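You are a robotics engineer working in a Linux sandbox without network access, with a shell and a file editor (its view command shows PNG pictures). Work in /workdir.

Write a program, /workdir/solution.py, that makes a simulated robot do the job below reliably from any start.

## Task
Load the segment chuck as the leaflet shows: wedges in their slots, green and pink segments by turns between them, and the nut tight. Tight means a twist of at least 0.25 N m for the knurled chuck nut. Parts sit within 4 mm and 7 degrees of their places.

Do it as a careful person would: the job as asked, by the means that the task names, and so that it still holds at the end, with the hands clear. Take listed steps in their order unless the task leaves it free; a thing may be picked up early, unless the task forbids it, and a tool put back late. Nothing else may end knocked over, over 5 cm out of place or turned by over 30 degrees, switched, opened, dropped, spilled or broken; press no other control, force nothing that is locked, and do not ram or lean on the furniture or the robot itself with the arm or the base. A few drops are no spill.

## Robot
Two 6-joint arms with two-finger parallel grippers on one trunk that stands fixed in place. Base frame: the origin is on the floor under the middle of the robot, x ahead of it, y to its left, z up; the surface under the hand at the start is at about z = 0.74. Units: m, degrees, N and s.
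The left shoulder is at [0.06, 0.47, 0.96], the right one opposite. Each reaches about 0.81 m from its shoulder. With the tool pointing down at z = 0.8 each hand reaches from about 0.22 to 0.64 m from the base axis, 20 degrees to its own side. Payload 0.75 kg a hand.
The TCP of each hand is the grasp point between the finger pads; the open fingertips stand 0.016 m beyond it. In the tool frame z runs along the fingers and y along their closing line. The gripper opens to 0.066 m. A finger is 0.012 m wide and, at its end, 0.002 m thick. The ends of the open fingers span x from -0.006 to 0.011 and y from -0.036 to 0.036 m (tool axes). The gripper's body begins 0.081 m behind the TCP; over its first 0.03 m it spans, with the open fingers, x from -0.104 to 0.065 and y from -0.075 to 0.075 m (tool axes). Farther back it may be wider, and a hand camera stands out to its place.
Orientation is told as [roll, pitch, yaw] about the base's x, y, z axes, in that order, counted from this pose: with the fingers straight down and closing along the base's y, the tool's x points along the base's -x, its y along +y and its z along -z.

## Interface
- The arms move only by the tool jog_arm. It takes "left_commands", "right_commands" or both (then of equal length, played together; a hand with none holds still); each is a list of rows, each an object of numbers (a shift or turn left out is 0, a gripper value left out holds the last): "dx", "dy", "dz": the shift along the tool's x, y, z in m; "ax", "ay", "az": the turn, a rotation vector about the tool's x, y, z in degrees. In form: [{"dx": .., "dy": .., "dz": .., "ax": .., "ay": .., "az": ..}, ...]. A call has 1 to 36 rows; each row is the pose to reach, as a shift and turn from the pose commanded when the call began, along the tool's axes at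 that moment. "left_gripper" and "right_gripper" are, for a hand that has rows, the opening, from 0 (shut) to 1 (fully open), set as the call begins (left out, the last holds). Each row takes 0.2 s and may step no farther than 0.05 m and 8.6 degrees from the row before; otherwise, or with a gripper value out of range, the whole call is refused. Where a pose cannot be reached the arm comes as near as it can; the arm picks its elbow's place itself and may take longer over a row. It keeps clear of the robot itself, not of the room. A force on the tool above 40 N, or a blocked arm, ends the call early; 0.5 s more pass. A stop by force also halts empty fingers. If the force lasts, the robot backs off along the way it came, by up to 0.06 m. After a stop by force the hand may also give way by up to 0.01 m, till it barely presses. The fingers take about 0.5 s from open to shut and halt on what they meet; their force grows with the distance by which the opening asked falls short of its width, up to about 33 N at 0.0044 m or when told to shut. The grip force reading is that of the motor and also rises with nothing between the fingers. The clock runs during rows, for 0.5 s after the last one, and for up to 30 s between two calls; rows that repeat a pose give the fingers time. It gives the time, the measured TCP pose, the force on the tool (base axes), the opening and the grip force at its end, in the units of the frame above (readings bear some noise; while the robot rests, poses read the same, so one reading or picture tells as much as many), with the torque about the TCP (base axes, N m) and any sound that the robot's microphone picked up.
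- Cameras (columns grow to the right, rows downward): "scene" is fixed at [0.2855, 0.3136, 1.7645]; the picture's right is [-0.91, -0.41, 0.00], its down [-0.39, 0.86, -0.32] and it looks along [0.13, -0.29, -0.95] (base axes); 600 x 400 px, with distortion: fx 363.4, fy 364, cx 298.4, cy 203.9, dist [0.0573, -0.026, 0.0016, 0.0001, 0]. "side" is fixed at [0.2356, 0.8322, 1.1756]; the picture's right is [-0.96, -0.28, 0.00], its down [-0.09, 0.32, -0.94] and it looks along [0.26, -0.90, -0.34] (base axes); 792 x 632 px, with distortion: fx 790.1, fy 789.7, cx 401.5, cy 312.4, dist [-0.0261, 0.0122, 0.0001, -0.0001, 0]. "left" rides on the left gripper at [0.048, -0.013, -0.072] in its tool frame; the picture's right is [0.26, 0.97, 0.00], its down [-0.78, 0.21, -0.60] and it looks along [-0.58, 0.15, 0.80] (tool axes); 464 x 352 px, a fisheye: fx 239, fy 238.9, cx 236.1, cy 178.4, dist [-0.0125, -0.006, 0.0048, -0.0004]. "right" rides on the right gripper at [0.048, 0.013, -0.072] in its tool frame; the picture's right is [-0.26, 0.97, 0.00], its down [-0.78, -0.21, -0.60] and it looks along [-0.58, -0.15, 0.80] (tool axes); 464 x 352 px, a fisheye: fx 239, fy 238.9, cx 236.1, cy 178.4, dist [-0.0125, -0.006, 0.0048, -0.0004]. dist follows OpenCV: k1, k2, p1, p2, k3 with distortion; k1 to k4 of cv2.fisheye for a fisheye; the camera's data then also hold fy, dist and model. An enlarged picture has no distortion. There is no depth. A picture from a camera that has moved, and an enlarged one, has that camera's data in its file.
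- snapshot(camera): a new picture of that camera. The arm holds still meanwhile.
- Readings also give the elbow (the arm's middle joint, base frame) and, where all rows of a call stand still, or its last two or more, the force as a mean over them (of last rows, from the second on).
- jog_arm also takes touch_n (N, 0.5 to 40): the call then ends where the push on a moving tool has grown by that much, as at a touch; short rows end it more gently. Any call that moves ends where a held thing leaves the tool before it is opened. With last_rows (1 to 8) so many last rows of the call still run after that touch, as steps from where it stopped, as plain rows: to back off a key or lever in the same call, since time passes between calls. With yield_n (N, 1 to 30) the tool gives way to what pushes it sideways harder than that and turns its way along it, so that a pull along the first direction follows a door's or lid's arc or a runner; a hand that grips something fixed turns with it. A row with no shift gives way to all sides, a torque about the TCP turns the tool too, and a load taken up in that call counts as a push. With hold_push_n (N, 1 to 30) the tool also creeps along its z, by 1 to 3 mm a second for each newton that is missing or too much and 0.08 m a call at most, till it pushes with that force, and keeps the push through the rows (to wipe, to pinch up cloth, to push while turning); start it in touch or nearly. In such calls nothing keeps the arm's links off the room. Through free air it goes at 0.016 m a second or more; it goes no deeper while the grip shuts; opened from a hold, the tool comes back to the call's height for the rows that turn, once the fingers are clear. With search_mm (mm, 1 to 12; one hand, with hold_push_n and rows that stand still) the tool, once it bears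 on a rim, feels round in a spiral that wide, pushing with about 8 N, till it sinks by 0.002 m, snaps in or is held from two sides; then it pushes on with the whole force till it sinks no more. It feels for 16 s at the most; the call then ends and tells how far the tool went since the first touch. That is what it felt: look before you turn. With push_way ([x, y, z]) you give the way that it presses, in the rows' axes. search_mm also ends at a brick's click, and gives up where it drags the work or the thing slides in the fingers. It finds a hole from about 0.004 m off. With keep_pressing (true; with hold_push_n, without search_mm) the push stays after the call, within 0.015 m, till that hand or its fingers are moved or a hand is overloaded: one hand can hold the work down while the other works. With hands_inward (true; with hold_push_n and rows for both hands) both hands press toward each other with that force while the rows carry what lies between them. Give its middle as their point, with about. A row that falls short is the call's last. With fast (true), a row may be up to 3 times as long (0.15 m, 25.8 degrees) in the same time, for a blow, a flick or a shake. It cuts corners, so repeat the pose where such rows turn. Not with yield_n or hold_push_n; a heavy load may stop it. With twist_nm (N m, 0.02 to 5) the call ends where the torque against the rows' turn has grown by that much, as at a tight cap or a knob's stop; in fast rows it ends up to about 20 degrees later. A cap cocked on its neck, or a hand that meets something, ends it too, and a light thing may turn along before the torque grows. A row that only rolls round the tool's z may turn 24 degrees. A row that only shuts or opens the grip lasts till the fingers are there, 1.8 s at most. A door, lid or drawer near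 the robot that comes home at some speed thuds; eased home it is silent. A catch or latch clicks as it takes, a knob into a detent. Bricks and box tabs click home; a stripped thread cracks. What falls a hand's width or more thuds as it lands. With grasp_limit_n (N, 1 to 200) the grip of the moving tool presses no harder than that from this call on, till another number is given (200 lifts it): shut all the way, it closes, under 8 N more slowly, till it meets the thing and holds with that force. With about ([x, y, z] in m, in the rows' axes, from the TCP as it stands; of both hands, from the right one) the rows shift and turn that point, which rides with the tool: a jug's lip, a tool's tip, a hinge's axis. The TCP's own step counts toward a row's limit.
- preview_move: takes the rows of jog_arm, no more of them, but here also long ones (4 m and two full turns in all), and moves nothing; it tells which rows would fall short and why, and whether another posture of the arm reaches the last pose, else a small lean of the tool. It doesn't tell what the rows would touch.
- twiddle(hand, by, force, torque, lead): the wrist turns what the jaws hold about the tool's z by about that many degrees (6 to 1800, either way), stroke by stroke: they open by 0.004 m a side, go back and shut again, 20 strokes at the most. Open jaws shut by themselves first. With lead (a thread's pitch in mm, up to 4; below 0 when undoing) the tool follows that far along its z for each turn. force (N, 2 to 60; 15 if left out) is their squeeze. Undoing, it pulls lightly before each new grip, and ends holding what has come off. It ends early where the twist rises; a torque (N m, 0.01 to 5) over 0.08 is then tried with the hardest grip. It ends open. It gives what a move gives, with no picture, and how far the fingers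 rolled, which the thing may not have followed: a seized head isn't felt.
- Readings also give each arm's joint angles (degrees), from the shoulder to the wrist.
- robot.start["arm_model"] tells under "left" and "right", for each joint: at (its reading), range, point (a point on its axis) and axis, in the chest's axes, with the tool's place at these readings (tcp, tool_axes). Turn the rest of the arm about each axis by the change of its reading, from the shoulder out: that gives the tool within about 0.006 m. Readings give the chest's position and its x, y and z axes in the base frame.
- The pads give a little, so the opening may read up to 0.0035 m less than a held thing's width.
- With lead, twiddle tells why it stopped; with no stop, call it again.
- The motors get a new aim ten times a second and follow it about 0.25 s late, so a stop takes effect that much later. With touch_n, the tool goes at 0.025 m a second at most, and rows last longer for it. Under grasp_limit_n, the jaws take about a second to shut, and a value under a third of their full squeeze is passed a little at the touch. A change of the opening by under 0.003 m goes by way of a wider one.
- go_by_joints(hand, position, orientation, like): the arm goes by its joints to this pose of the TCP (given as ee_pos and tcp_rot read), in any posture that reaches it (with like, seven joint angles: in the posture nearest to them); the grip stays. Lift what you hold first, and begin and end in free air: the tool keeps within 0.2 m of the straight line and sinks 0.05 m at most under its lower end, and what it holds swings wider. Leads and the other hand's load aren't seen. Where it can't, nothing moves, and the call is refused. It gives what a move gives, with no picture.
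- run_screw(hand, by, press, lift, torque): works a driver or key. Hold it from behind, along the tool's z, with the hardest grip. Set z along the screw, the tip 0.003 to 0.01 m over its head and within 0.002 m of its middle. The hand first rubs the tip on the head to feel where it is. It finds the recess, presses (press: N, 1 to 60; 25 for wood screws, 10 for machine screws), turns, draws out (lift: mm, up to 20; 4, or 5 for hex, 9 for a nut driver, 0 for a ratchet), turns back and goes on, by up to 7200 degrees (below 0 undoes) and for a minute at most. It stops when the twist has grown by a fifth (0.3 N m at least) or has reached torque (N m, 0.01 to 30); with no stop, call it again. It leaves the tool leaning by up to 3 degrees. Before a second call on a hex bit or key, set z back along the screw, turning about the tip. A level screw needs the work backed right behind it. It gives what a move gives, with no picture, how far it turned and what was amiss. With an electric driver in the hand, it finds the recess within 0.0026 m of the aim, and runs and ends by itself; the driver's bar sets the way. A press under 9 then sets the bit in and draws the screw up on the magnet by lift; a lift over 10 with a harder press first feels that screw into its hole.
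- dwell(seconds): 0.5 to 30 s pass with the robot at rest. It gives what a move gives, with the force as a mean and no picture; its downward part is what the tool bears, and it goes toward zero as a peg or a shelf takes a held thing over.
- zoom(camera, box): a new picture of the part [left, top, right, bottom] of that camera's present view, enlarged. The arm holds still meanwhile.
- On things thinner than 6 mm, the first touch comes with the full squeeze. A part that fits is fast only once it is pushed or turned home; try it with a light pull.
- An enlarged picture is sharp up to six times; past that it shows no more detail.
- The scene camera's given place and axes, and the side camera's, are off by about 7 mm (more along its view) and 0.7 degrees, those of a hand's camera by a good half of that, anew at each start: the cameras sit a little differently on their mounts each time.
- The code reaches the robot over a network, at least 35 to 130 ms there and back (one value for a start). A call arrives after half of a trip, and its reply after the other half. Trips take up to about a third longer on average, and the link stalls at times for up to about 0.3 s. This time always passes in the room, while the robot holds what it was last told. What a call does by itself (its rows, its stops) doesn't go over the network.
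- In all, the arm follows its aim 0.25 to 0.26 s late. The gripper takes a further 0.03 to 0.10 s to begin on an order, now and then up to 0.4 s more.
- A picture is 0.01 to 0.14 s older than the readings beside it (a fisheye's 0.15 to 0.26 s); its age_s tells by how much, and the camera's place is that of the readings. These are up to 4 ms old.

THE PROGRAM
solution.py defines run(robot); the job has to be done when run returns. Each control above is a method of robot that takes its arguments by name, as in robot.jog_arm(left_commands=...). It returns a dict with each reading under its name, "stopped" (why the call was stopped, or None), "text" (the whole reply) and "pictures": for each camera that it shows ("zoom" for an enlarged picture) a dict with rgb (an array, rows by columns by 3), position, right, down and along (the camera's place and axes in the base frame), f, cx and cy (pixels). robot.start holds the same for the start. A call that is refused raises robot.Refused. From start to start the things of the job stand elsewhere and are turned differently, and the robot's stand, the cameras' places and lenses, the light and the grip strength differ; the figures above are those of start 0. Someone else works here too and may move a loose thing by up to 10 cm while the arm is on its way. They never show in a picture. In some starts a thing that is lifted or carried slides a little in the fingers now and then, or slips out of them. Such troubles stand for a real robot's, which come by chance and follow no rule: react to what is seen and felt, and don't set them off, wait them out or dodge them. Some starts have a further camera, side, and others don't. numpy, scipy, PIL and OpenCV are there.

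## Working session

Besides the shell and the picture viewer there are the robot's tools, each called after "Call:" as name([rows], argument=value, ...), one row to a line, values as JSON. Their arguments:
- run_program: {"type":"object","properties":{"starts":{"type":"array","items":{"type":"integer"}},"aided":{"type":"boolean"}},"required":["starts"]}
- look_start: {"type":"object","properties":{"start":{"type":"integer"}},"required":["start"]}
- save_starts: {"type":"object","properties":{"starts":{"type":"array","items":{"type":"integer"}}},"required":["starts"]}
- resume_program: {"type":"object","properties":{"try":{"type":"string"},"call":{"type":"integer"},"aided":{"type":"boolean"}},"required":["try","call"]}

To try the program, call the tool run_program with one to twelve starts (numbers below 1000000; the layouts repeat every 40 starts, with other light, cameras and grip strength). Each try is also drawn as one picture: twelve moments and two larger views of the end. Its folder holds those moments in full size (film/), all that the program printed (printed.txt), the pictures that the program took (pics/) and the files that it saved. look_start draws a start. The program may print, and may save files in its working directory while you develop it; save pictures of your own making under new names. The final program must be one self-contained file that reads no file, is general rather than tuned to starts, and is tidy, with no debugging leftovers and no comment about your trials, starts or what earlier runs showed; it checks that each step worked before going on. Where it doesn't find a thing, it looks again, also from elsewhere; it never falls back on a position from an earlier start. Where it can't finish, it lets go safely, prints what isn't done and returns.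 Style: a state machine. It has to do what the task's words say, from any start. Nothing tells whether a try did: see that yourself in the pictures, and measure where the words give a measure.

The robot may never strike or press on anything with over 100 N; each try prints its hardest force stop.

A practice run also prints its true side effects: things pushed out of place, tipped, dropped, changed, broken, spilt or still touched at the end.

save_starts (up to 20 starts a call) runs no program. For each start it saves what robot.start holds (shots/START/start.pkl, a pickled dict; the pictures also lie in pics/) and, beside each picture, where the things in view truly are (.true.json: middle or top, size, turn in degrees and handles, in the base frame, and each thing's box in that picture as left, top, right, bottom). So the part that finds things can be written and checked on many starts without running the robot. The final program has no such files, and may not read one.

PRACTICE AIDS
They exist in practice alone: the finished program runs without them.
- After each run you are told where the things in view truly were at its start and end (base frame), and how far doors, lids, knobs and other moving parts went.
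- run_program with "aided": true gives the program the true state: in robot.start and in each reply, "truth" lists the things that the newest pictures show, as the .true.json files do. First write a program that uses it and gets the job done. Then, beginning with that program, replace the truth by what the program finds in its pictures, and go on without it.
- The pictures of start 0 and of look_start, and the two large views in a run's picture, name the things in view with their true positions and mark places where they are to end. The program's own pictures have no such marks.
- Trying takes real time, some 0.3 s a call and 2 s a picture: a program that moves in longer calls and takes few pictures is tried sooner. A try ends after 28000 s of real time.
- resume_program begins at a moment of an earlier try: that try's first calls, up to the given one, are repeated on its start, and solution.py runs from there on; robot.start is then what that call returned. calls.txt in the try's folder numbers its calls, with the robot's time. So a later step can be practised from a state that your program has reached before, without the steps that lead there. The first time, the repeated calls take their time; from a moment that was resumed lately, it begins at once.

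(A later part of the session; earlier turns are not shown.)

```bash
cd /workdir && cat src/k_job.py
```

```text
# ---------------------------------------------------------------- the job

DRAG_PULL, DRAG_LIFT = 9.0, 7.0
STROKE, ROLL = 165 * DEG, 24 * DEG      # the wrist's way to either side, and its turn in a row
PITCH = 1.75 * MM
NUT_GRIP, NUT_OPENING = 0.014, 0.057    # the TCP's height over the nut's foot, and the gap that clears it
SNUG, TIGHT, ENOUGH, AMPLE = 0.15, 0.25, 0.33, 0.42   # twists on the nut, N m
MOST_SWIVEL = 15 * DEG                  # a part that has turned farther in the fingers is taken anew
MOST_TRIES = 18
FULL_TRUST = 3
STANCES = [((-32, 32), 0.11), ((-65, 10), 0.05), ((65, -10), 0.05)]   # two turns of a hand, and how far back it stands
FIRST_LOOKS = [(25, 0.11), (-25, 0.11), (0, 0.07), (50, 0.08), (-50, 0.08)]
SWEEP = [np.array([x, y, TABLE_Z]) for y in (0.45, 0.15, -0.15, -0.45) for x in (0.36, 0.60)]
RETRY_OFFSETS = np.array([(0, 0, 0), (0, 0, 0), (0.5, 0.8, 0), (0.5, -0.8, 0), (-0.8, 0, 0)]) * MM


def facing(arm, point):
    """The tool's axes with the fingers down and the camera looking toward a point."""
    way = point - arm.chain.shoulder
    return rot(UP * np.arctan2(way[1], way[0])) * (-1, 1, -1)


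def at_height(T, height):
    return shifted(T, UP * (TABLE_Z + height - T[2, 3]))


class Job:
    """The state machine: each state does one step, checks it and gives the next state."""

    def __init__(self, robot):
        self.robot = robot
        self.arms = [Arm(robot, side) for side in ("left", "right")]
        self.bench = Bench()
        self.lost = True          # whether the chuck is still to be found
        self.unsure = False       # whether the seated parts want a closer look
        self.viewpoints = []
        self.inspected = False
        self.pick = None
        self.spot = None
        self.drags = 0
        self.progress = 0         # the most parts that have been in place
        self.tries = 0            # picks and troubles since then
        self.strokes = 0
        self.idle_twists = []
        self.snug = False
        self.twist = 0.0          # the most that the nut has been tightened with, once it was down
        self.finished = False

    def run(self, state):
        while state and self.tries < MOST_TRIES + 6:
            try:
                state = state()
            except Exception as trouble:   # whatever it is, the hands are first freed safely
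                print(f"Trouble: {trouble}.")
                self.tries += 1
                state = self.recover
        self.report()

    def report(self):
        placed = Counter(part.kind for part in self.bench.seated.values())
        undone = [f"{count} {kind} not in place" for kind, count in (Counter(ORDER) - placed).items()]
        if not self.finished or self.twist < TIGHT:
            undone.append("nut not tight")
        if self.unsure:
            undone.append("not every seat is confirmed")
        print("Not done: " + ", ".join(undone) if undone else f"Done: the nut is tight at {self.twist:.2f} N m.")

    # -- steps that the states share

    def park(self, arm):
        if not arm.parked:
            spot = arm.chain.shoulder + (0.17, np.sign(arm.chain.shoulder[1]) * 0.17, 0.03)
            arm.move(*route(arm, self.bench, pose(spot, facing(arm, spot))), stride=FAST)
            arm.parked = True

    def travel(self, arm, goal, gap=None):
        """Goes to over the goal; the fingers are set only once they are clear of everything."""
        for other in self.arms:
            if other is not arm:
                self.park(other)
        way = route(arm, self.bench, goal)
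        if gap is not None and len(way) > 1:
            arm.move(way.pop(0), stride=FAST)
        arm.move(*way, stride=FAST, gap=gap)

    def expect(self, arm, body):
        if not look(arm, self.bench, body):
            arm.trust -= 1
            raise Trouble(f"the {body.kind} does not show as it should")
        arm.trust = FULL_TRUST

    def overlook(self, arm, point, turn, back, height):
        """Brings the open hand to where its camera looks down at a point."""
        R = rot(UP * turn) @ facing(arm, point)
        goal = at_height(pose(point + R[:, 0] * back, R), height)
        while arm.solve(goal)[1] < 0.04:
            goal = shifted(goal, facing(arm, goal[:3, 3])[:, 0] * 0.01)
        self.travel(arm, goal, OPEN)

    def let_go(self, arm, gap, rise):
        if arm.load:
            self.bench.handled = arm.load.at(arm.tool @ arm.load.T)
        arm.grip(gap)
        arm.load = None
        arm.move(shifted(arm.tool, UP * rise))

    # -- states

    def survey(self):
        """Takes stock with the scene camera, and notes where a hand's camera should look for what it misses."""
        bench = self.bench
        for arm in self.arms:
            self.park(arm)
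        view = top_view(self.robot)
        sight = Sight(view, view.told)
        bench.edge, bench.leaflet, bench.loose = sight.near_edge(), sight.find_leaflet(), []
        sight.cover(bench.leaflet, 10)
        self.lost = not sight.find_chuck(bench)
        self.unsure |= not self.lost and min(sight.seats(bench).values(), default=1) < FOUND
        hints = find_parts([sight], bench) + ([bench.chuck.middle] if self.unsure else [])
        self.viewpoints = [(point, *stance) for stance in STANCES for point in hints[:3]]
        self.viewpoints += [(point, *STANCES[0]) for point in [body.middle for body in bench.bodies()[:1]] + SWEEP]
        return self.search

    def search(self):
        """Looks from two sides with a hand's camera at the next viewpoint, as long as anything is amiss."""
        bench = self.bench
        if not self.lost and min(arm.trust for arm in self.arms) <= 0:
            return self.calibrate
        if not self.viewpoints or not (self.lost or self.unsure or bench.missing()) or self.tries > MOST_TRIES:
            return self.plan
        point, turns, back = self.viewpoints.pop(0)
        arm = min(self.arms, key=lambda arm: norm(point - arm.chain.shoulder))
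        shots, steady = [], True
        for turn in turns:
            self.overlook(arm, point, turn * DEG, back, 0.17)
            view = arm.picture()
            steady &= look(arm, bench, view=view)
            shots.append((view, arm.camera))
        sights = [Sight(*shot) for shot in shots]
        if self.lost:
            sights[0].cover(bench.leaflet, 10)
            self.lost = not sights[0].find_chuck(bench)
            return self.search
        self.viewpoints[:0] = [(hint, *STANCES[1]) for hint in find_parts(sights, bench)[:1]
                               if turns is STANCES[0][0] and norm(hint - point) < 0.25]
        if self.unsure and steady and not bench.missing() and norm(point - bench.chuck.middle) < 0.01:
            self.unsure = False
            if ("plate", 0) not in bench.seated:
                review_seats(shots, bench)
        return self.search

    def calibrate(self):
        """Lets a hand look at the chuck from two sides, which shows how far its readings are off."""
        arm, chuck = min(self.arms, key=lambda arm: arm.trust), self.bench.chuck
        arm.forget()
        good = 0
        for turn, back in FIRST_LOOKS:
            self.overlook(arm, chuck.middle, turn * DEG, back, 0.15 if good else 0.19)
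            good += look(arm, self.bench, chuck)
            if good == 2:
                arm.trust = FULL_TRUST
                return self.search
        raise Trouble("the chuck does not show as it should")

    def plan(self):
        bench = self.bench
        kind = bench.next_kind()
        self.tries = 0 if len(bench.seated) > self.progress else self.tries + 1
        self.progress = max(self.progress, len(bench.seated))
        if self.finished or self.tries > MOST_TRIES:
            return self.rest
        if self.lost:
            raise Trouble("the chuck is not found")
        if kind is None:
            return self.reach_nut
        bench.lane = []
        if self.tries > MOST_TRIES / 2:
            bench.handled = None
        self.pick = cheapest(stray_pick(bench, self.arms, part) for part in bench.loose if not bench.stands_free(part))
        if not self.pick and kind == "plate" and not self.inspected:
            self.inspected = True
            return self.survey
        if not self.pick and not bench.seated and self.drags < 3:
            self.pick = self.plan_lane()
        self.pick = (self.pick or plan_pick(bench, self.arms, kind)
                     or cheapest(push_pick(bench, self.arms, part) for part in bench.loose if part.kind == kind)
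                     or clearing_pick(bench, self.arms, kind))
        if not self.pick:
            raise Trouble(f"no {kind} is found within reach")
        return self.take

    def plan_lane(self):
        """The pick that slides the empty chuck within both arms' reach, or clears its way, if there is need."""
        bench = self.bench
        self.spot, pick, in_way = plan_drag(bench, self.arms)
        if in_way:
            way = self.spot - bench.chuck.T[:3, 3]
            bench.lane = [bench.chuck.at(shifted(bench.chuck.T, way * k / 4)) for k in range(1, 5)]
            pick = relay_pick(bench, self.arms, in_way[0])
        if not pick:
            bench.lane = []
        return pick

    def take(self):
        bench, (_, arm, part, hold, width, _) = self.bench, self.pick
        bench.handled = part
        top = TABLE_Z + RIM_TOP if part is bench.chuck else apply(part.T, part.shape.corners)[:, 2].max()
        over = UP * (top + 0.012 - apply(part.T @ hold, hand_points(width))[:, 2].min())
        self.travel(arm, shifted(part.T @ hold, over + UP * 0.02), opening(width))
        self.expect(arm, part)
        for _ in range(3):
            arm.move(shifted(part.T @ hold, over), stride=FAST)
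            self.expect(arm, part)
            if arm.miss(arm.within_reach(shifted(part.T @ hold, over)), PAD) < 4 * MM:
                break
        goal = part.T @ hold
        arm.settle(arm.within_reach(shifted(goal, over)), min(2.5 * MM, (opening(width) - width) / 3), PAD)
        if arm.sink(goal) < 0.007:
            arm.settle(goal, 1.3 * MM, PAD)
        if arm.miss(goal, PAD) > 3.5 * MM:
            bench.mishaps.append(goal)
            raise Trouble(f"the fingers did not get round the {part.kind}")
        if width == 0:
            return self.push
        arm.grip(0)
        if not max(width - 0.017, 0.003) < arm.gap < width + 0.008:
            raise Trouble(f"the fingers did not close on the {part.kind}")
        if part is bench.chuck:
            return self.drag
        bench.loose.remove(part)
        arm.carry(part.at(part.T @ hold @ inverse(squared(part.kind, hold))), apply(hold, PAD))
        arm.move(shifted(arm.tool, UP * 0.022))
        if arm.gap < 0.006:
            raise Trouble(f"the {part.kind} slipped out of the fingers")
        return self.seat if self.pick.place else self.set_down

    def push(self):
        arm, part = self.pick.arm, self.pick.part
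        way = unit((part.middle - apply(arm.tool, PAD)) * (1, 1, 0))
        self.bench.mishaps.append(arm.tool)
        arm.follow(arm.path([shifted(arm.tool, way * PUSH)], SLOW))
        arm.move(shifted(arm.tool, UP * 0.03 - way * 0.01))
        return self.survey

    def drag(self):
        """Pulls the chuck along its lane, easing its weight; the motors lead by what the pull bends the arm."""
        arm, bench = self.pick.arm, self.bench
        self.drags += 1
        start = arm.tool
        way = self.spot - bench.chuck.T[:3, 3]
        lead = arm.chain.jacobian(arm.q)[:3].T @ ((unit(way) * DRAG_PULL + UP * DRAG_LIFT) @ start[:3, :3]) / STIFFNESS
        for _ in range(int(norm(way) / 0.02) + 4):
            done = (arm.tool - start)[:3, 3] @ unit(way)
            if done > norm(way) - 0.006 or abs(lead[0]) > 6.5 * DEG:
                break
            try:
                arm.follow(arm.path([shifted(start, unit(way) * min(done + 0.022, norm(way)))], SLOW), lead=lead)
            except Trouble:
                break
            lead = arm.command - arm.q - arm.sag - arm.play * arm.way
        bench.chuck.T = shifted(bench.chuck.T, (arm.tool - start)[:3, 3] * (1, 1, 0))
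        arm.relax()
        self.let_go(arm, 0.026, 0.03)
        return self.survey

    def seat(self):
        bench, arm, name = self.bench, self.pick.arm, self.pick.place
        place = PLACES[name]

        def aim(height, aside=0.0):
            return at_height(goal @ pose(offset + X * aside), height) @ inverse(arm.load.T)

        def best_pose():
            cost, poses = seating_costs(bench, arm, name, inverse(arm.load.T)[None], np.array([self.pick.width]))
            return poses[0] if np.isfinite(cost[0]) else None

        def foot():
            return (arm.tool @ arm.load.T)[2, 3] - TABLE_Z

        def swivel():
            return norm(difference(inverse(self.pick.tool), arm.load.T)[3:])

        for attempt, offset in enumerate(RETRY_OFFSETS):
            goal = best_pose()
            if goal is None:
                break
            if attempt == 0:
                self.travel(arm, aim(place.hover + 0.012, place.aside))
            else:
                arm.move(shifted(arm.tool, UP * (place.hover + 0.004 - foot())))
            for _ in range(4):
                self.expect(arm, bench.chuck)
                hover = aim(place.hover, place.aside)
                if swivel() > MOST_SWIVEL or arm.miss(arm.within_reach(hover), arm.load.T[:3, 3]) < 3 * MM:
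                    break
                arm.move(hover)
            if swivel() > MOST_SWIVEL or best_pose() is None:
                break
            if name[0] not in ROUND:
                goal = bench.place_pose(name)
            arm.move(*[aim(place.gate + 0.0035, place.aside)] * (place.aside != 0), aim(place.gate))
            self.expect(arm, bench.chuck)
            for _ in range(3):
                if arm.miss(aim(min(foot(), place.gate + MM)), arm.load.T[:3, 3]) > 0.7 * MM:
                    lower = min(foot() - 0.7 * MM, place.gate)
                    arm.move(aim(lower if lower > place.ledges[0] + MM else place.gate))
            if name[0] == "nut":
                arm.sink(aim(STUD_TOP - 0.007))
                return self.start_nut
            entered = all(arm.sink(aim(ledge - 0.0055), 0.003) < 0.0035 for ledge in place.ledges)
            if entered and self.press_home(arm, goal):
                part = bench.seated[name] = arm.load.at(goal)
                self.let_go(arm, arm.gap + 0.009, 0.035)
                if not (look(arm, bench, part) and bench.place_of(part)):
                    del bench.seated[name]
                    raise Trouble(f"the {part.kind} does not show in its place")
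                return self.plan
        arm.move(shifted(arm.tool, UP * (place.hover + 0.004 - foot())))
        self.unsure = True
        return self.set_down

    def press_home(self, arm, goal):
        """Lowers the held part straight down until it stands; tells whether it has got to the goal's height."""
        for _ in range(3):
            left = (arm.tool @ arm.load.T - goal)[2, 3]
            arm.follow(arm.path([shifted(arm.tool, -UP * (max(left, 0) + 0.004))], SLOW))
            left = (arm.tool @ arm.load.T - goal)[2, 3]
            if arm.bears or -1.5 * MM < left < MM:
                break
            arm.hang_free()
        return left < 0.0045

    def set_down(self):
        """Stands the held part on a free spot. If this hold allows none, the hand returns to where it took the part."""
        bench, arm = self.bench, self.pick.arm
        staging = Staging(bench, self.arms, arm.load.at(arm.tool @ arm.load.T))
        goal = landing = staging.best(arm, inverse(arm.load.T), arm.gap)[1]
        if goal is None:
            goal = self.pick.part.T
            landing = goal @ self.pick.tool @ arm.load.T
            landing = shifted(landing, UP * (self.pick.part.bottom - arm.load.at(landing).bottom))

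        def aim(height):
            return shifted(landing, UP * height) @ inverse(arm.load.T)

        self.travel(arm, aim(0.03))
        look(arm, bench)
        arm.move(aim(0.012))
        look(arm, bench)
        arm.settle(aim(0.010), 2 * MM)
        if arm.sink(aim(-0.004)) < 0.002:
            arm.sink(shifted(arm.tool, -UP * 0.006))
        part = arm.load.at(goal)
        bench.loose.append(part)
        self.let_go(arm, arm.gap + 0.016, 0.04)
        self.expect(arm, part)
        return self.survey if self.unsure else self.plan

    def start_nut(self):
        """Turns the nut on to its thread, and tries it with a light pull."""
        arm, bench = self.pick.arm, self.bench
        before = arm.q[5]
        if arm.roll(STROKE - before, ROLL / 2, 2 * SNUG):
            arm.roll(before - arm.q[5], ROLL / 2)
        low = arm.tool
        arm.follow(arm.path([shifted(low, UP * 0.008)], SLOW))
        if (arm.tool - low)[2, 3] > 0.0045 and arm.force[2] > -10:
            arm.move(shifted(arm.tool, UP * 0.012))
            raise Trouble("the nut did not take the thread")
        arm.relax()
        bench.seated["nut", 0] = arm.load.at(at_height(bench.chuck.T, (low @ arm.load.T)[2, 3] - TABLE_Z - MM))
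        arm.load = None
        return self.grip_nut

    def reach_nut(self):
        nut = self.bench.seated["nut", 0]
        poses = [pose(nut.T[:3, 3] + UP * 0.05, facing(arm, nut.middle)) for arm in self.arms]
        arm, goal = min(zip(self.arms, poses), key=lambda pair: pair[0].strain(pair[1]))
        self.pick = Pick(0, arm, nut, None, None, ("nut", 0))
        self.travel(arm, goal, NUT_OPENING)
        arm.move(goal)
        self.expect(arm, nut)
        return self.grip_nut

    def grip_nut(self):
        arm, nut = self.pick.arm, self.bench.seated["nut", 0]
        arm.grip(NUT_OPENING)
        arm.roll(-STROKE - arm.q[5], ROLL)
        self.expect(arm, nut)
        goal = pose(nut.T[:3, 3] + UP * NUT_GRIP, rot(np.cross(arm.tool[:3, 2], -UP)) @ arm.tool[:3, :3])
        arm.settle(goal, 1.5 * MM, tries=3)
        if arm.miss(goal) > 3.5 * MM:
            raise Trouble("the fingers did not get round the nut")
        arm.grip(0)
        if not 0.035 < arm.gap < 0.046:
            raise Trouble("the fingers did not close on the nut")
        return self.tighten if self.snug else self.turn_nut

    def turn_nut(self):
        """One stroke of the wrist, which ends early where the nut comes down on the collar."""
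        arm, nut = self.pick.arm, self.bench.seated["nut", 0]
        before = arm.q[5]
        self.snug = arm.roll(STROKE - before, ROLL, SNUG)
        nut.T = shifted(nut.T, -UP * PITCH * (arm.q[5] - before) / (2 * np.pi))
        self.strokes += 1
        if self.strokes > 16:
            return self.finish
        if not self.snug:
            self.idle_twists.append(arm.twist)
        return self.grip_nut

    def tighten(self):
        """Turns in small steps until the twist is ample or the fingers slip."""
        arm = self.pick.arm
        idle = np.clip(np.median(self.idle_twists or [0.12]), 0.05, 0.2)
        twists, peaks = [0.0], [0.0]
        while peaks[-1] < AMPLE and len(peaks) < 40 and (len(peaks) < 8 or peaks[-1] > peaks[-6] + 0.02):
            arm.roll(4 * DEG, 3 * DEG)
            twists.append(arm.twist - idle)
            peaks.append(max(peaks[-1], np.mean(twists[-2:])))
        arm.relax()
        self.twist = max(self.twist, peaks[-1])
        self.snug = peaks[-1] > SNUG
        self.strokes += 1
        return self.finish if self.twist > ENOUGH or self.strokes > 16 else self.grip_nut

    def finish(self):
        arm, nut = self.pick.arm, self.bench.seated["nut", 0]
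        self.let_go(arm, NUT_OPENING, 0.04)
        self.expect(arm, nut)
        if nut.T[2, 3] > TABLE_Z + COLLAR_TOP + 0.004:
            self.twist = 0.0
        self.finished = True
        return self.survey

    def rest(self):
        for arm in self.arms:
            self.park(arm)
        return None

    def recover(self):
        """Puts down what a hand still holds, frees the hands and takes stock anew."""
        bench = self.bench
        for arm in self.arms:
            arm.read(self.robot.dwell(seconds=0.5))
            self.unsure |= bool(bench.seated) and norm((arm.tool[:3, 3] - bench.chuck.middle)[:2]) < 0.2
            if arm.load and arm.gap > 0.006:
                bench.mishaps.append(arm.tool)
                part = arm.load.at(arm.tool @ arm.load.T)
                if part.bottom > TABLE_Z + 0.003 and not bench.place_of(part) and self.tries < MOST_TRIES + 3:
                    arm.move(shifted(arm.tool, UP * 0.03))
                    return self.set_down
                bench.add(part)
            if not arm.parked:
                self.let_go(arm, max(arm.gap + 0.009 * arm.shut, 0.02), 0.03)
        return self.survey


def run(robot):
    job = Job(robot)
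    job.run(job.survey)
```

```bash
cd /workdir && cat src/g_look.py src/i_find.py
```

```text
# ---------------------------------------------------------------- looking with a hand's camera

SEEN = 0.45        # the share of a body's edges that must be found for it to count as seen
SURE = 0.58        # the same for a part whose seat is being checked
SMALL = ("wedge", "collar", "nut")
CLOSE_IN, WIDE_IN = (3.5, 3, 2.5, 2.5), (9, 7, 5, 3.5, 2.5, 2.5)
LOOSE_SPREAD = spread((4 * MM, 4 * MM, 0.3 * MM), (0.3 * DEG, 0.3 * DEG, 5 * DEG))
SEATED_SPREAD = spread((0.5 * MM, 0.5 * MM, 0.2 * MM), (0.2 * DEG, 0.2 * DEG, 0.7 * DEG))
LET_GO_SPREAD = spread((1.5 * MM, 1.5 * MM, 1.0 * MM), (DEG, DEG, 2 * DEG))
NUT_SPREAD = spread((0.3 * MM, 0.3 * MM, 1.5 * MM), (0.3 * DEG, 0.3 * DEG, 0))
SLIDE_COSTS = np.r_[np.array([0.002, 0.01, 0.002]) / MM, np.array([0.006, 0.002, 0.006]) / DEG]


def total(fit):
    return fit.support @ fit.counts


def measure_load(arm, bench, view):
    """Finds how the held part sits in the fingers, and gives the share of its edges that was found.

    A picture tells a small part's tilt less well than the grip did, so that tilt is kept until the part slides.
    """
    back = inverse(arm.mount)
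    others = [body.at(inverse(arm.camera) @ body.T) for body in bench.bodies()]
    last = arm.hold if arm.glimpse is None else arm.glimpse
    pad = apply(inverse(last), PAD)

    def fit_from(T, reaches):
        return fit_edges(view, pose(), FIXED, [arm.load.at(T)], [spread(1.5 * MM, 3 * DEG, pad)], others, reaches)

    def merit(fit):
        """Between the pads a part may slide and swivel, but hardly move across them."""
        step = difference(pose(PAD), arm.mount @ fit.bodies[0].T @ inverse(last) @ pose(PAD))
        return fit.support[0] - norm(step * SLIDE_COSTS)

    best = max((fit_from(back @ last, reaches) for reaches in (CLOSE_IN, WIDE_IN)), key=merit)
    if best.support[0] < 0.78:
        fits = []
        for angle in np.array([0, -7, 7, -15, 15, -25, 25]) * DEG:
            T = back @ pose(PAD, rot(Y * angle)) @ pose(-PAD) @ last
            shifts = grid((0.012, 0.002, 0.016), 0.002) @ back[:3, :3].T
            start = inverse(search_shift(view, pose(), [arm.load.at(T)], others, shifts, 2.0)[0]) @ T
            fits.append(fit_from(start, STEP_DOWN))
        best = max([best] + [fit for fit in fits if merit(fit) > merit(best) + 0.07], key=merit)
    if best.support[0] > SEEN:
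        seen = arm.mount @ best.bodies[0].T
        slid = max(norm(apply(seen, pad) - PAD) / MM, norm(difference(last, seen)[3:]) / (1.3 * DEG))
        if slid > (4 if arm.glimpse is None else 1.3):
            arm.hold = seen @ inverse(last) @ arm.hold
        arm.glimpse = seen
        if arm.load.kind in SMALL:
            room = spread(0.8 * MM, np.array([0.8, 0.35, 1.0]) * DEG, pad, arm.hold[:3, :3].T)
            seen = arm.mount @ fit_edges(view, pose(), FIXED, best.bodies, [room], others, CLOSE_IN,
                                         [pose(), back @ arm.hold]).bodies[0].T
        arm.load = arm.load.at(seen)
    return best.support[0]


def leeway(bench, body, focus):
    """The spread of a body's pose."""
    if body is bench.chuck:
        return FIXED
    if body in bench.loose:
        return LOOSE_SPREAD if bench.stands_free(body) else spread(1.5 * MM, 1.5 * DEG, body.shape.middle)
    return NUT_SPREAD if body.kind == "nut" else LET_GO_SPREAD if body is focus else SEATED_SPREAD


def look(arm, bench, focus=None, view=None):
    """Learns from one picture where the hand and the focus truly are; tells whether they showed as expected."""
    view = view or arm.picture()
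    if arm.load:
        if measure_load(arm, bench, view) < SEEN:
            return False
        view.riders.append(arm.load.at(inverse(arm.mount) @ arm.load.T))
    camera, room = arm.camera, arm.camera_spread()
    bodies = [body for body in bench.bodies() if body is focus or norm(body.middle - camera[:3, 3]) < 0.4
              and view.shows(view.project(apply(inverse(camera) @ body.T, body.shape.corners)), 0).any()]
    if not bodies:
        return False
    spreads = [leeway(bench, body, focus) for body in bodies]
    distance = norm((focus or bodies[0]).middle - camera[:3, 3])
    astray = norm(room[:2] + distance * np.array([room[4], -room[3]])).max()
    width = 3 * astray + (7 if focus in bench.loose else 3) * MM
    shifts = grid((width, width, 0), width / 10) @ camera[:3, :3].T
    anchors = [camera] + [body.T for body in bodies]
    starts = search_shift(view, camera, bodies, [], shifts, 2.0, 1 if width < 0.016 else 3)
    for away, roll in itertools.product((0, -1, 1), (0, -1.2, 1.2, -2.4, 2.4)) if width > 0.04 else []:
        guess = nudged(camera, norm(room) * (0, 0, away, 0, 0, roll))
        starts += search_shift(view, guess, bodies, [], shifts, 2.0)
    fit = max((fit_edges(view, start, room, bodies, spreads, reaches=WIDE_IN, anchors=anchors)
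               for start in [camera] + starts), key=total)
    needed = [SURE if body is focus and body in bench.seated.values() else SEEN for body in bodies]
    seen = (fit.support > needed) & (fit.counts >= 8)
    if fit.counts[seen].sum() < 0.4 * fit.counts.sum() or not seen.any():
        return False
    proof = [body is focus or focus is bench.chuck and body not in bench.loose for body in bodies]
    if focus and fit.counts[seen & proof].sum() <= 0.5 * fit.counts[proof].sum():
        return False
    arm.learn(fit)
    for body, found, good, count in zip(bodies, fit.bodies, seen, fit.counts):
        if good and body is not bench.chuck and (body is focus or count >= 40 and body not in bench.loose):
            body.T = found.T
    return True


# ---------------------------------------------------------------- finding things by colour and outline

# For each colour: its hue, how narrowly that is taken, and the least strength that counts.
HUES = {"brass": (-80 * DEG, 1.4, 0.07), "green": (-152 * DEG, 1.2, 0.08), "red": (20 * DEG, 0.9, 0.04),
        "table": (145 * DEG, 1.4, 0.0)}
COLOUR = {"wedge": "brass", "green": "green", "pink": "red", "plate": "red",
          "chuck": "grey", "collar": "grey", "nut": "grey"}
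FOUND = 0.62                            # the share of its edges that a new find must show
CLEAR = 0.72                            # the same for a seated part to be beyond doubt
SLIDING = (10 * MM, 10 * MM, 0.5 * MM), (0.5 * DEG, 0.5 * DEG, 10 * DEG)
TUMBLING = 12 * MM, 12 * DEG

Find = namedtuple("Find", "merit support body")


def top_view(robot):
    """The table from straight above, a millimetre a pixel, put together from enlarged scene pictures."""
    height, width = robot.start["pictures"]["scene"]["rgb"].shape[:2]
    rows, columns = np.mgrid[:880, :1360]
    points = np.dstack([1.0 - rows * MM, 0.68 - columns * MM, np.full(rows.shape, TABLE_Z)])
    colours, weights = 0.0, 1e-6
    for corner in itertools.product((0, 0.325, 0.65), repeat=2):
        box = np.r_[corner, np.add(corner, 0.35)] * (width, height, width, height)
        view = View(robot.zoom(camera="scene", box=[round(side) for side in box.tolist()])["pictures"]["zoom"])
        pixels = view.project(apply(inverse(view.told), points))
        weight = np.clip(np.minimum(pixels, view.size - 1 - pixels).min(-1), 0, 30)[..., None]
        colours, weights = colours + sample(view.rgb, pixels, cv2.INTER_CUBIC) * weight, weights + weight
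    eye = view.told[:3, 3]
    return View({"rgb": (colours / weights).astype(np.uint8), "f": (eye[2] - TABLE_Z) / MM, "cx": (0.68 - eye[1]) / MM,
                 "cy": (1.0 - eye[0]) / MM, "position": eye, "right": -Y, "down": -X, "along": -UP})


def local_mean(image, mask):
    sums = [cv2.blur(np.float32(values), (401, 401)) for values in (image * mask, mask)]
    return (sums[0] + 0.05 * sums[0].mean() / (sums[1].mean() + 1e-6)) / (sums[1] + 0.05)


def tumbled(kind):
    """Like resting, for a part that has fallen into the chuck, where it may lean any way."""
    if kind in ROUND:
        downs = [rot(Y * tilt) @ -UP for tilt in np.arange(0, 91, 18) * DEG]
    else:
        downs = [heading(np.array(k * 2.4)) * np.sqrt(1 - z * z) - UP * z for k, z in enumerate(np.linspace(1, 0, 40))]
    return [(R, 0.03 + 0.6 * SHAPES[kind].radius) for down in downs for R in turns_with(down, kind)]


class Sight:
    """One picture, whose pixels vote by their colour for each kind of thing until a found thing covers them."""

    def __init__(self, view, camera):
        self.view, self.camera = view, camera
        rgb = cv2.GaussianBlur(view.rgb.astype(np.float32), (0, 0), 1.0)
        red, green, blue = np.log(rgb + 6).transpose(2, 0, 1)
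        glare = np.clip(rgb.max(-1) / 40 - 5, 0, 1)
        depths = {}
        for colour, (hue, narrowness, least) in HUES.items():
            along = (red - green + 1j * (blue - green)) * np.complex64(np.exp(-1j * hue))
            depths[colour] = (along.real - narrowness * abs(along.imag)) * (1 + glare) - least
        cloth = depths.pop("table")
        plain = cloth > 0.6 * np.percentile(cloth, 85)
        light = green - local_mean(green, plain)
        likeness = cloth / np.maximum(local_mean(cloth, plain), 0.05)
        things = np.clip(3 - 5 * likeness + 5 * np.maximum(light - 0.15, 0), -1, 1)
        bare = cv2.morphologyEx(np.uint8((things < 0) & (light > -0.7)), cv2.MORPH_OPEN, np.ones((9, 9)))
        patches = cv2.connectedComponents(bare)[1]
        areas = np.bincount(patches.ravel()) * (np.arange(patches.max() + 1) > 0)
        self.table = (areas > 0.2 * areas.max())[patches]
        self.ground = self.hull([np.argwhere(self.table)[:, ::-1]])
        self.basin = np.zeros_like(self.ground)
        colours = {colour: np.clip(depth / 0.04, -1, 1) for colour, depth in depths.items()}
        coloured = np.max(list(colours.values()), 0)
        least = np.maximum(np.where(coloured > 0, -0.2, -1), glare * (things > 0) - 1).astype(np.float32)
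        self.votes = {colour: np.maximum(votes, least) for colour, votes in colours.items()}
        self.votes["grey"] = np.minimum(things, -np.minimum(coloured, 0.2)) * self.ground
        self.votes["any"] = things * self.ground
        pixels = np.dstack(np.meshgrid(*map(np.arange, view.size)))
        self.silence(~(view.shows(pixels, -1) & view.rgb.any(-1)), self.votes)
        for rider in view.riders:
            self.cover(rider.at(camera @ rider.T))

    def hull(self, point_sets, size=None):
        mask = np.zeros((self.view.size if size is None else size)[::-1], np.float32)
        for points in filter(len, point_sets):
            cv2.fillConvexPoly(mask, cv2.convexHull(points.round().astype(np.int32)), 1)
        return mask

    def pixels(self, points):
        return self.view.project(apply(inverse(self.camera), points))

    def outlines(self, body):
        pieces = [solid[2] for solid in body.shape.solids] + body.shape.rim
        return [self.pixels(apply(body.T, corners)) for corners in pieces]

    def silence(self, mask, colours):
        for colour in colours:
            self.votes[colour][mask] = 0

    def cover(self, body, margin=3, spare=()):
        """Silences a found body's colour within its outline, though not where the spared bodies lie on it."""
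        mask = cv2.dilate(self.hull(self.outlines(body)), np.ones((2 * margin + 1,) * 2))
        spared = cv2.erode(self.hull([piece for other in spare for piece in self.outlines(other)]), np.ones((7, 7)))
        self.silence(mask > spared, [COLOUR[body.kind]] if body.kind in COLOUR else self.votes)
        self.votes["grey"] = np.minimum(self.votes["grey"], 1 - mask / 2)   # a glaring face passes for grey

    def cover_known(self, bench):
        for body in bench.obstacles():
            self.cover(body, 10 if body is bench.leaflet else 3, bench.seated.values() if body is bench.chuck else ())
        self.basin = cv2.dilate(self.hull(self.outlines(bench.chuck) if bench.chuck else []), np.ones((41, 41)))
        self.ground = np.maximum(self.ground, self.basin)

    def tally(self, body):
        """The sum of the votes within a body's outline, and the number of them."""
        votes = self.votes[COLOUR[body.kind]][self.hull(self.outlines(body)) > 0]
        return votes.sum(), np.count_nonzero(votes)

    def moved_to(self, body, pixel, height):
        return body.at(shifted(body.T, self.view.on_plane(self.camera, pixel, height) - body.middle))

    def slide(self, colour, body, reach):
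        """The most votes that a body's outline gathers within so many of its sizes, and the body slid there."""
        outlines = self.outlines(body)
        low, high = np.concatenate(outlines).min(0), np.concatenate(outlines).max(0)
        scale = (high - low).max() / 64
        size, border = np.ceil((high - low) / scale).astype(int) + 1, round(64 * reach)
        window = cv2.warpAffine(self.votes[colour], np.c_[np.eye(2) * scale, low - border * scale],
                                (size + 2 * border).tolist(), flags=cv2.INTER_LINEAR | cv2.WARP_INVERSE_MAP)
        stencil = self.hull([(outline - low) / scale for outline in outlines], size)
        _, most, _, place = cv2.minMaxLoc(cv2.matchTemplate(window, stencil, cv2.TM_CCORR))
        pixel = self.pixels(body.middle) + np.subtract(place, border) * scale
        return most * scale ** 2, self.moved_to(body, pixel, body.middle[2])

    def seeds(self, colour, radius):
        """Pixels in the thick of what is left of a colour, the best first."""
        size = radius * self.view.focus[0] / (self.camera[2, 3] - TABLE_Z)
        rest = self.ground.copy()
        while True:
            field = np.maximum(self.votes[colour], 0)
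            for _ in range(2):
                field = cv2.blur(field, (round(2 * size),) * 2)
            _, most, _, seed = cv2.minMaxLoc(field * rest)
            if most < 0.3:
                return
            cv2.circle(rest, seed, round(2.5 * size), 0, -1)
            yield np.array(seed, float)

    def near_edge(self):
        """The x of the table's near edge, in a top view."""
        widths = self.table.sum(1)
        pixel = np.array([0, np.flatnonzero(widths >= 0.3 * widths.max()).max()])
        return self.view.on_plane(self.camera, pixel, TABLE_Z)[0]

    def find_leaflet(self):
        bodies = [Body("leaflet", flat_pose(0.7, 0, yaw)) for yaw in np.arange(-45, 46, 3) * DEG]
        for reach in (0.8, 0.15, 0.08):
            counts, bodies = zip(*(self.slide("any", body, reach) for body in bodies))
        return bodies[np.argmax(counts)]

    def find_chuck(self, bench):
        """Looks for the chuck with the parts that it holds; tells whether it shows."""
        load = [part.at(inverse(bench.chuck.T) @ part.T) for part in bench.seated.values()]
        chuck = Body("chuck", flat_pose(0, 0, yaw_of(bench.chuck.T) if bench.chuck else 0))
        turns = np.arange(-180, 180, 6) * DEG if load else np.arange(-30, 30, 6) * DEG
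        for seed in itertools.islice(self.seeds("any", 0.06), 3):
            chuck = self.moved_to(chuck, seed, chuck.middle[2])
            for reach in (0.4, 0.1):
                chuck = self.slide("any", chuck, reach)[1]
            poses = [chuck.T @ pose(R=rot(UP * turn)) for turn in turns]
            if load:
                agreement = [np.mean([self.votes_on_top(part.at(T @ part.T)) for part in load]) for T in poses]
                poses = [poses[np.argmax(agreement - 0.05 * abs(turns))]]
            support, T = max((self.fit_chuck(T, load) for T in poses), key=lambda found: found[0])
            if support > SEEN:
                bench.move_chuck(T)
                return True
        return False

    def votes_on_top(self, part, others=()):
        top = part.shape.corners[part.shape.corners[:, 2] > HEIGHT[part.kind] - MM]
        points = apply(part.T, 0.7 * top + 0.3 * top.mean(0))
        votes = sample(self.votes[COLOUR[part.kind]], self.pixels(points)[None])[0]
        return (votes * unhidden(points, self.camera[:3, 3], others, part)).mean()

    def fit_chuck(self, T, load):
        back = inverse(self.camera)
        bodies = [Body("chuck", T)] + [part.at(T @ part.T) for part in load]
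        room = spread((6 * MM, 6 * MM, 0), (0, 0, 5 * DEG), apply(back, T[:3, 3]), back[:3, :3])
        fit = fit_edges(self.view, self.camera, room, bodies, [FIXED] * len(bodies), reaches=WIDE_IN)
        return total(fit) / max(fit.counts.sum(), 60), self.camera @ inverse(fit.camera) @ T

    def seats(self, bench):
        """For each place in view, the share of its part's edges that is found."""
        parts = list(bench.seated.values())
        fit = fit_edges(self.view, self.camera, FIXED, parts, [SEATED_SPREAD] * len(parts),
                        [bench.chuck, *bench.loose], CLOSE_IN)
        return {place: support * (self.votes_on_top(part, parts + bench.loose) > -0.5)
                for place, part, support, count in zip(bench.seated, parts, fit.support, fit.counts) if count >= 25}

    def guesses(self, kind, seed, lies):
        """The few unlike poses at which a part's outline best covers the colour round a seed."""
        slid = [self.slide(COLOUR[kind], self.moved_to(Body(kind, pose(R=R)), seed, TABLE_Z + height), 0.45)
                for R, height in lies]
        bodies = []
        for _, body in sorted(slid, key=lambda found: -found[0]):
            if len(bodies) < 4 + len(lies) // 80 and all(norm(difference(body.T, other.T)[3:]) > 25 * DEG
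                                                         for other in bodies):
                bodies.append(self.slide(COLOUR[kind], body, 0.1)[1])
        return bodies


def try_guess(sights, bench, body, freedom):
    """Fits a guess to the first picture and holds it against the others; it must also rest on something."""
    gathered, edges, supports = 0.0, 0, []
    for i, sight in enumerate(sights):
        room = spread(*freedom, body.shape.middle, body.T[:3, :3].T) / (8 if i else 1)
        fit = fit_edges(sight.view, sight.camera, FIXED, [body], [room], bench.bodies(),
                        STEP_DOWN if i else (9, 9) + WIDE_IN)
        votes, count = sight.tally(fit.bodies[0])
        if fit.counts[0] >= 15:
            body = fit.bodies[0]
            gathered, edges = gathered + votes, edges + fit.counts[0]
            supports.append(fit.support[0] if votes > 0.3 * count else 0)
    points = apply(body.T, np.r_[body.shape.corners, body.shape.edges[:, :3]])
    gap = min([points[:, 2].min() - TABLE_Z] + [other.distance(points).min() for other in bench.bodies()])
    support = np.mean(supports) if edges >= 40 and min(supports) > SEEN and abs(gap) < 7 * MM else 0
    return Find(gathered * support ** 3, support, body)


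def find_parts(sights, bench):
    """Adds the missing parts that these pictures show to the bench; gives the points that want a closer look.

    One picture will do for a part that stands on the table; any other is taken only from two.
    """
    for sight in sights:
        sight.cover_known(bench)
    hints = []
    for kind, first in itertools.product(("plate", "green", "pink", "wedge", "green", "nut", "collar"), sights):
        order = sorted(sights, key=lambda sight: sight is not first)
        for seed in itertools.islice(first.seeds(COLOUR[kind], 0.35 * SHAPES[kind].radius), 6 + bench.missing()[kind]):
            if not bench.missing()[kind]:
                break
            trials = [(first.guesses(kind, seed, resting(kind)), SLIDING, 1.15)]
            if len(sights) > 1 and first.basin[int(seed[1]), int(seed[0])]:
                placed = sorted((Body(kind, bench.place_pose(place)) for place in bench.free_places(kind)),
                                key=lambda body: norm(first.pixels(body.middle) - seed))
                trials += [(placed[:1], SLIDING, 1.2),
                           (first.guesses(kind, seed, resting(kind, LEVELS.get(kind, FLOOR))), SLIDING, 1.15),
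                           (first.guesses(kind, seed, tumbled(kind)), TUMBLING, 1.0)]
            find = max(((try_guess(order, bench, body, freedom), favour) for bodies, freedom, favour in trials
                        for body in bodies), key=lambda pair: pair[0].merit * pair[1])[0]
            if find.support > FOUND and (len(sights) > 1 or bench.stands_free(find.body)):
                bench.add(find.body)
                for sight in sights:
                    sight.cover(find.body)
            else:
                hints.append((kind, first.view.on_plane(first.camera, seed, TABLE_Z + 0.03)))
    points = []
    for kind, point in hints:
        if bench.missing()[kind] and all(norm(point - other) > 0.07 for other in points):
            points.append(point)
    return points


def review_seats(shots, bench):
    """Looks anew for each seated part that shows poorly in all these pictures, for it may have been knocked."""
    seats = [Sight(*shot).seats(bench) for shot in shots]
    for place, part in list(bench.seated.items()):
        supports = [seen[place] for seen in seats if place in seen]
        if supports and max(supports) < (CLEAR if len(supports) > 1 else SEEN) and not bench.missing():
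            del bench.seated[place]
            find_parts([Sight(*shot) for shot in shots], bench)
            if bench.missing() and max(supports) > SEEN:
                bench.seated[place] = part
```

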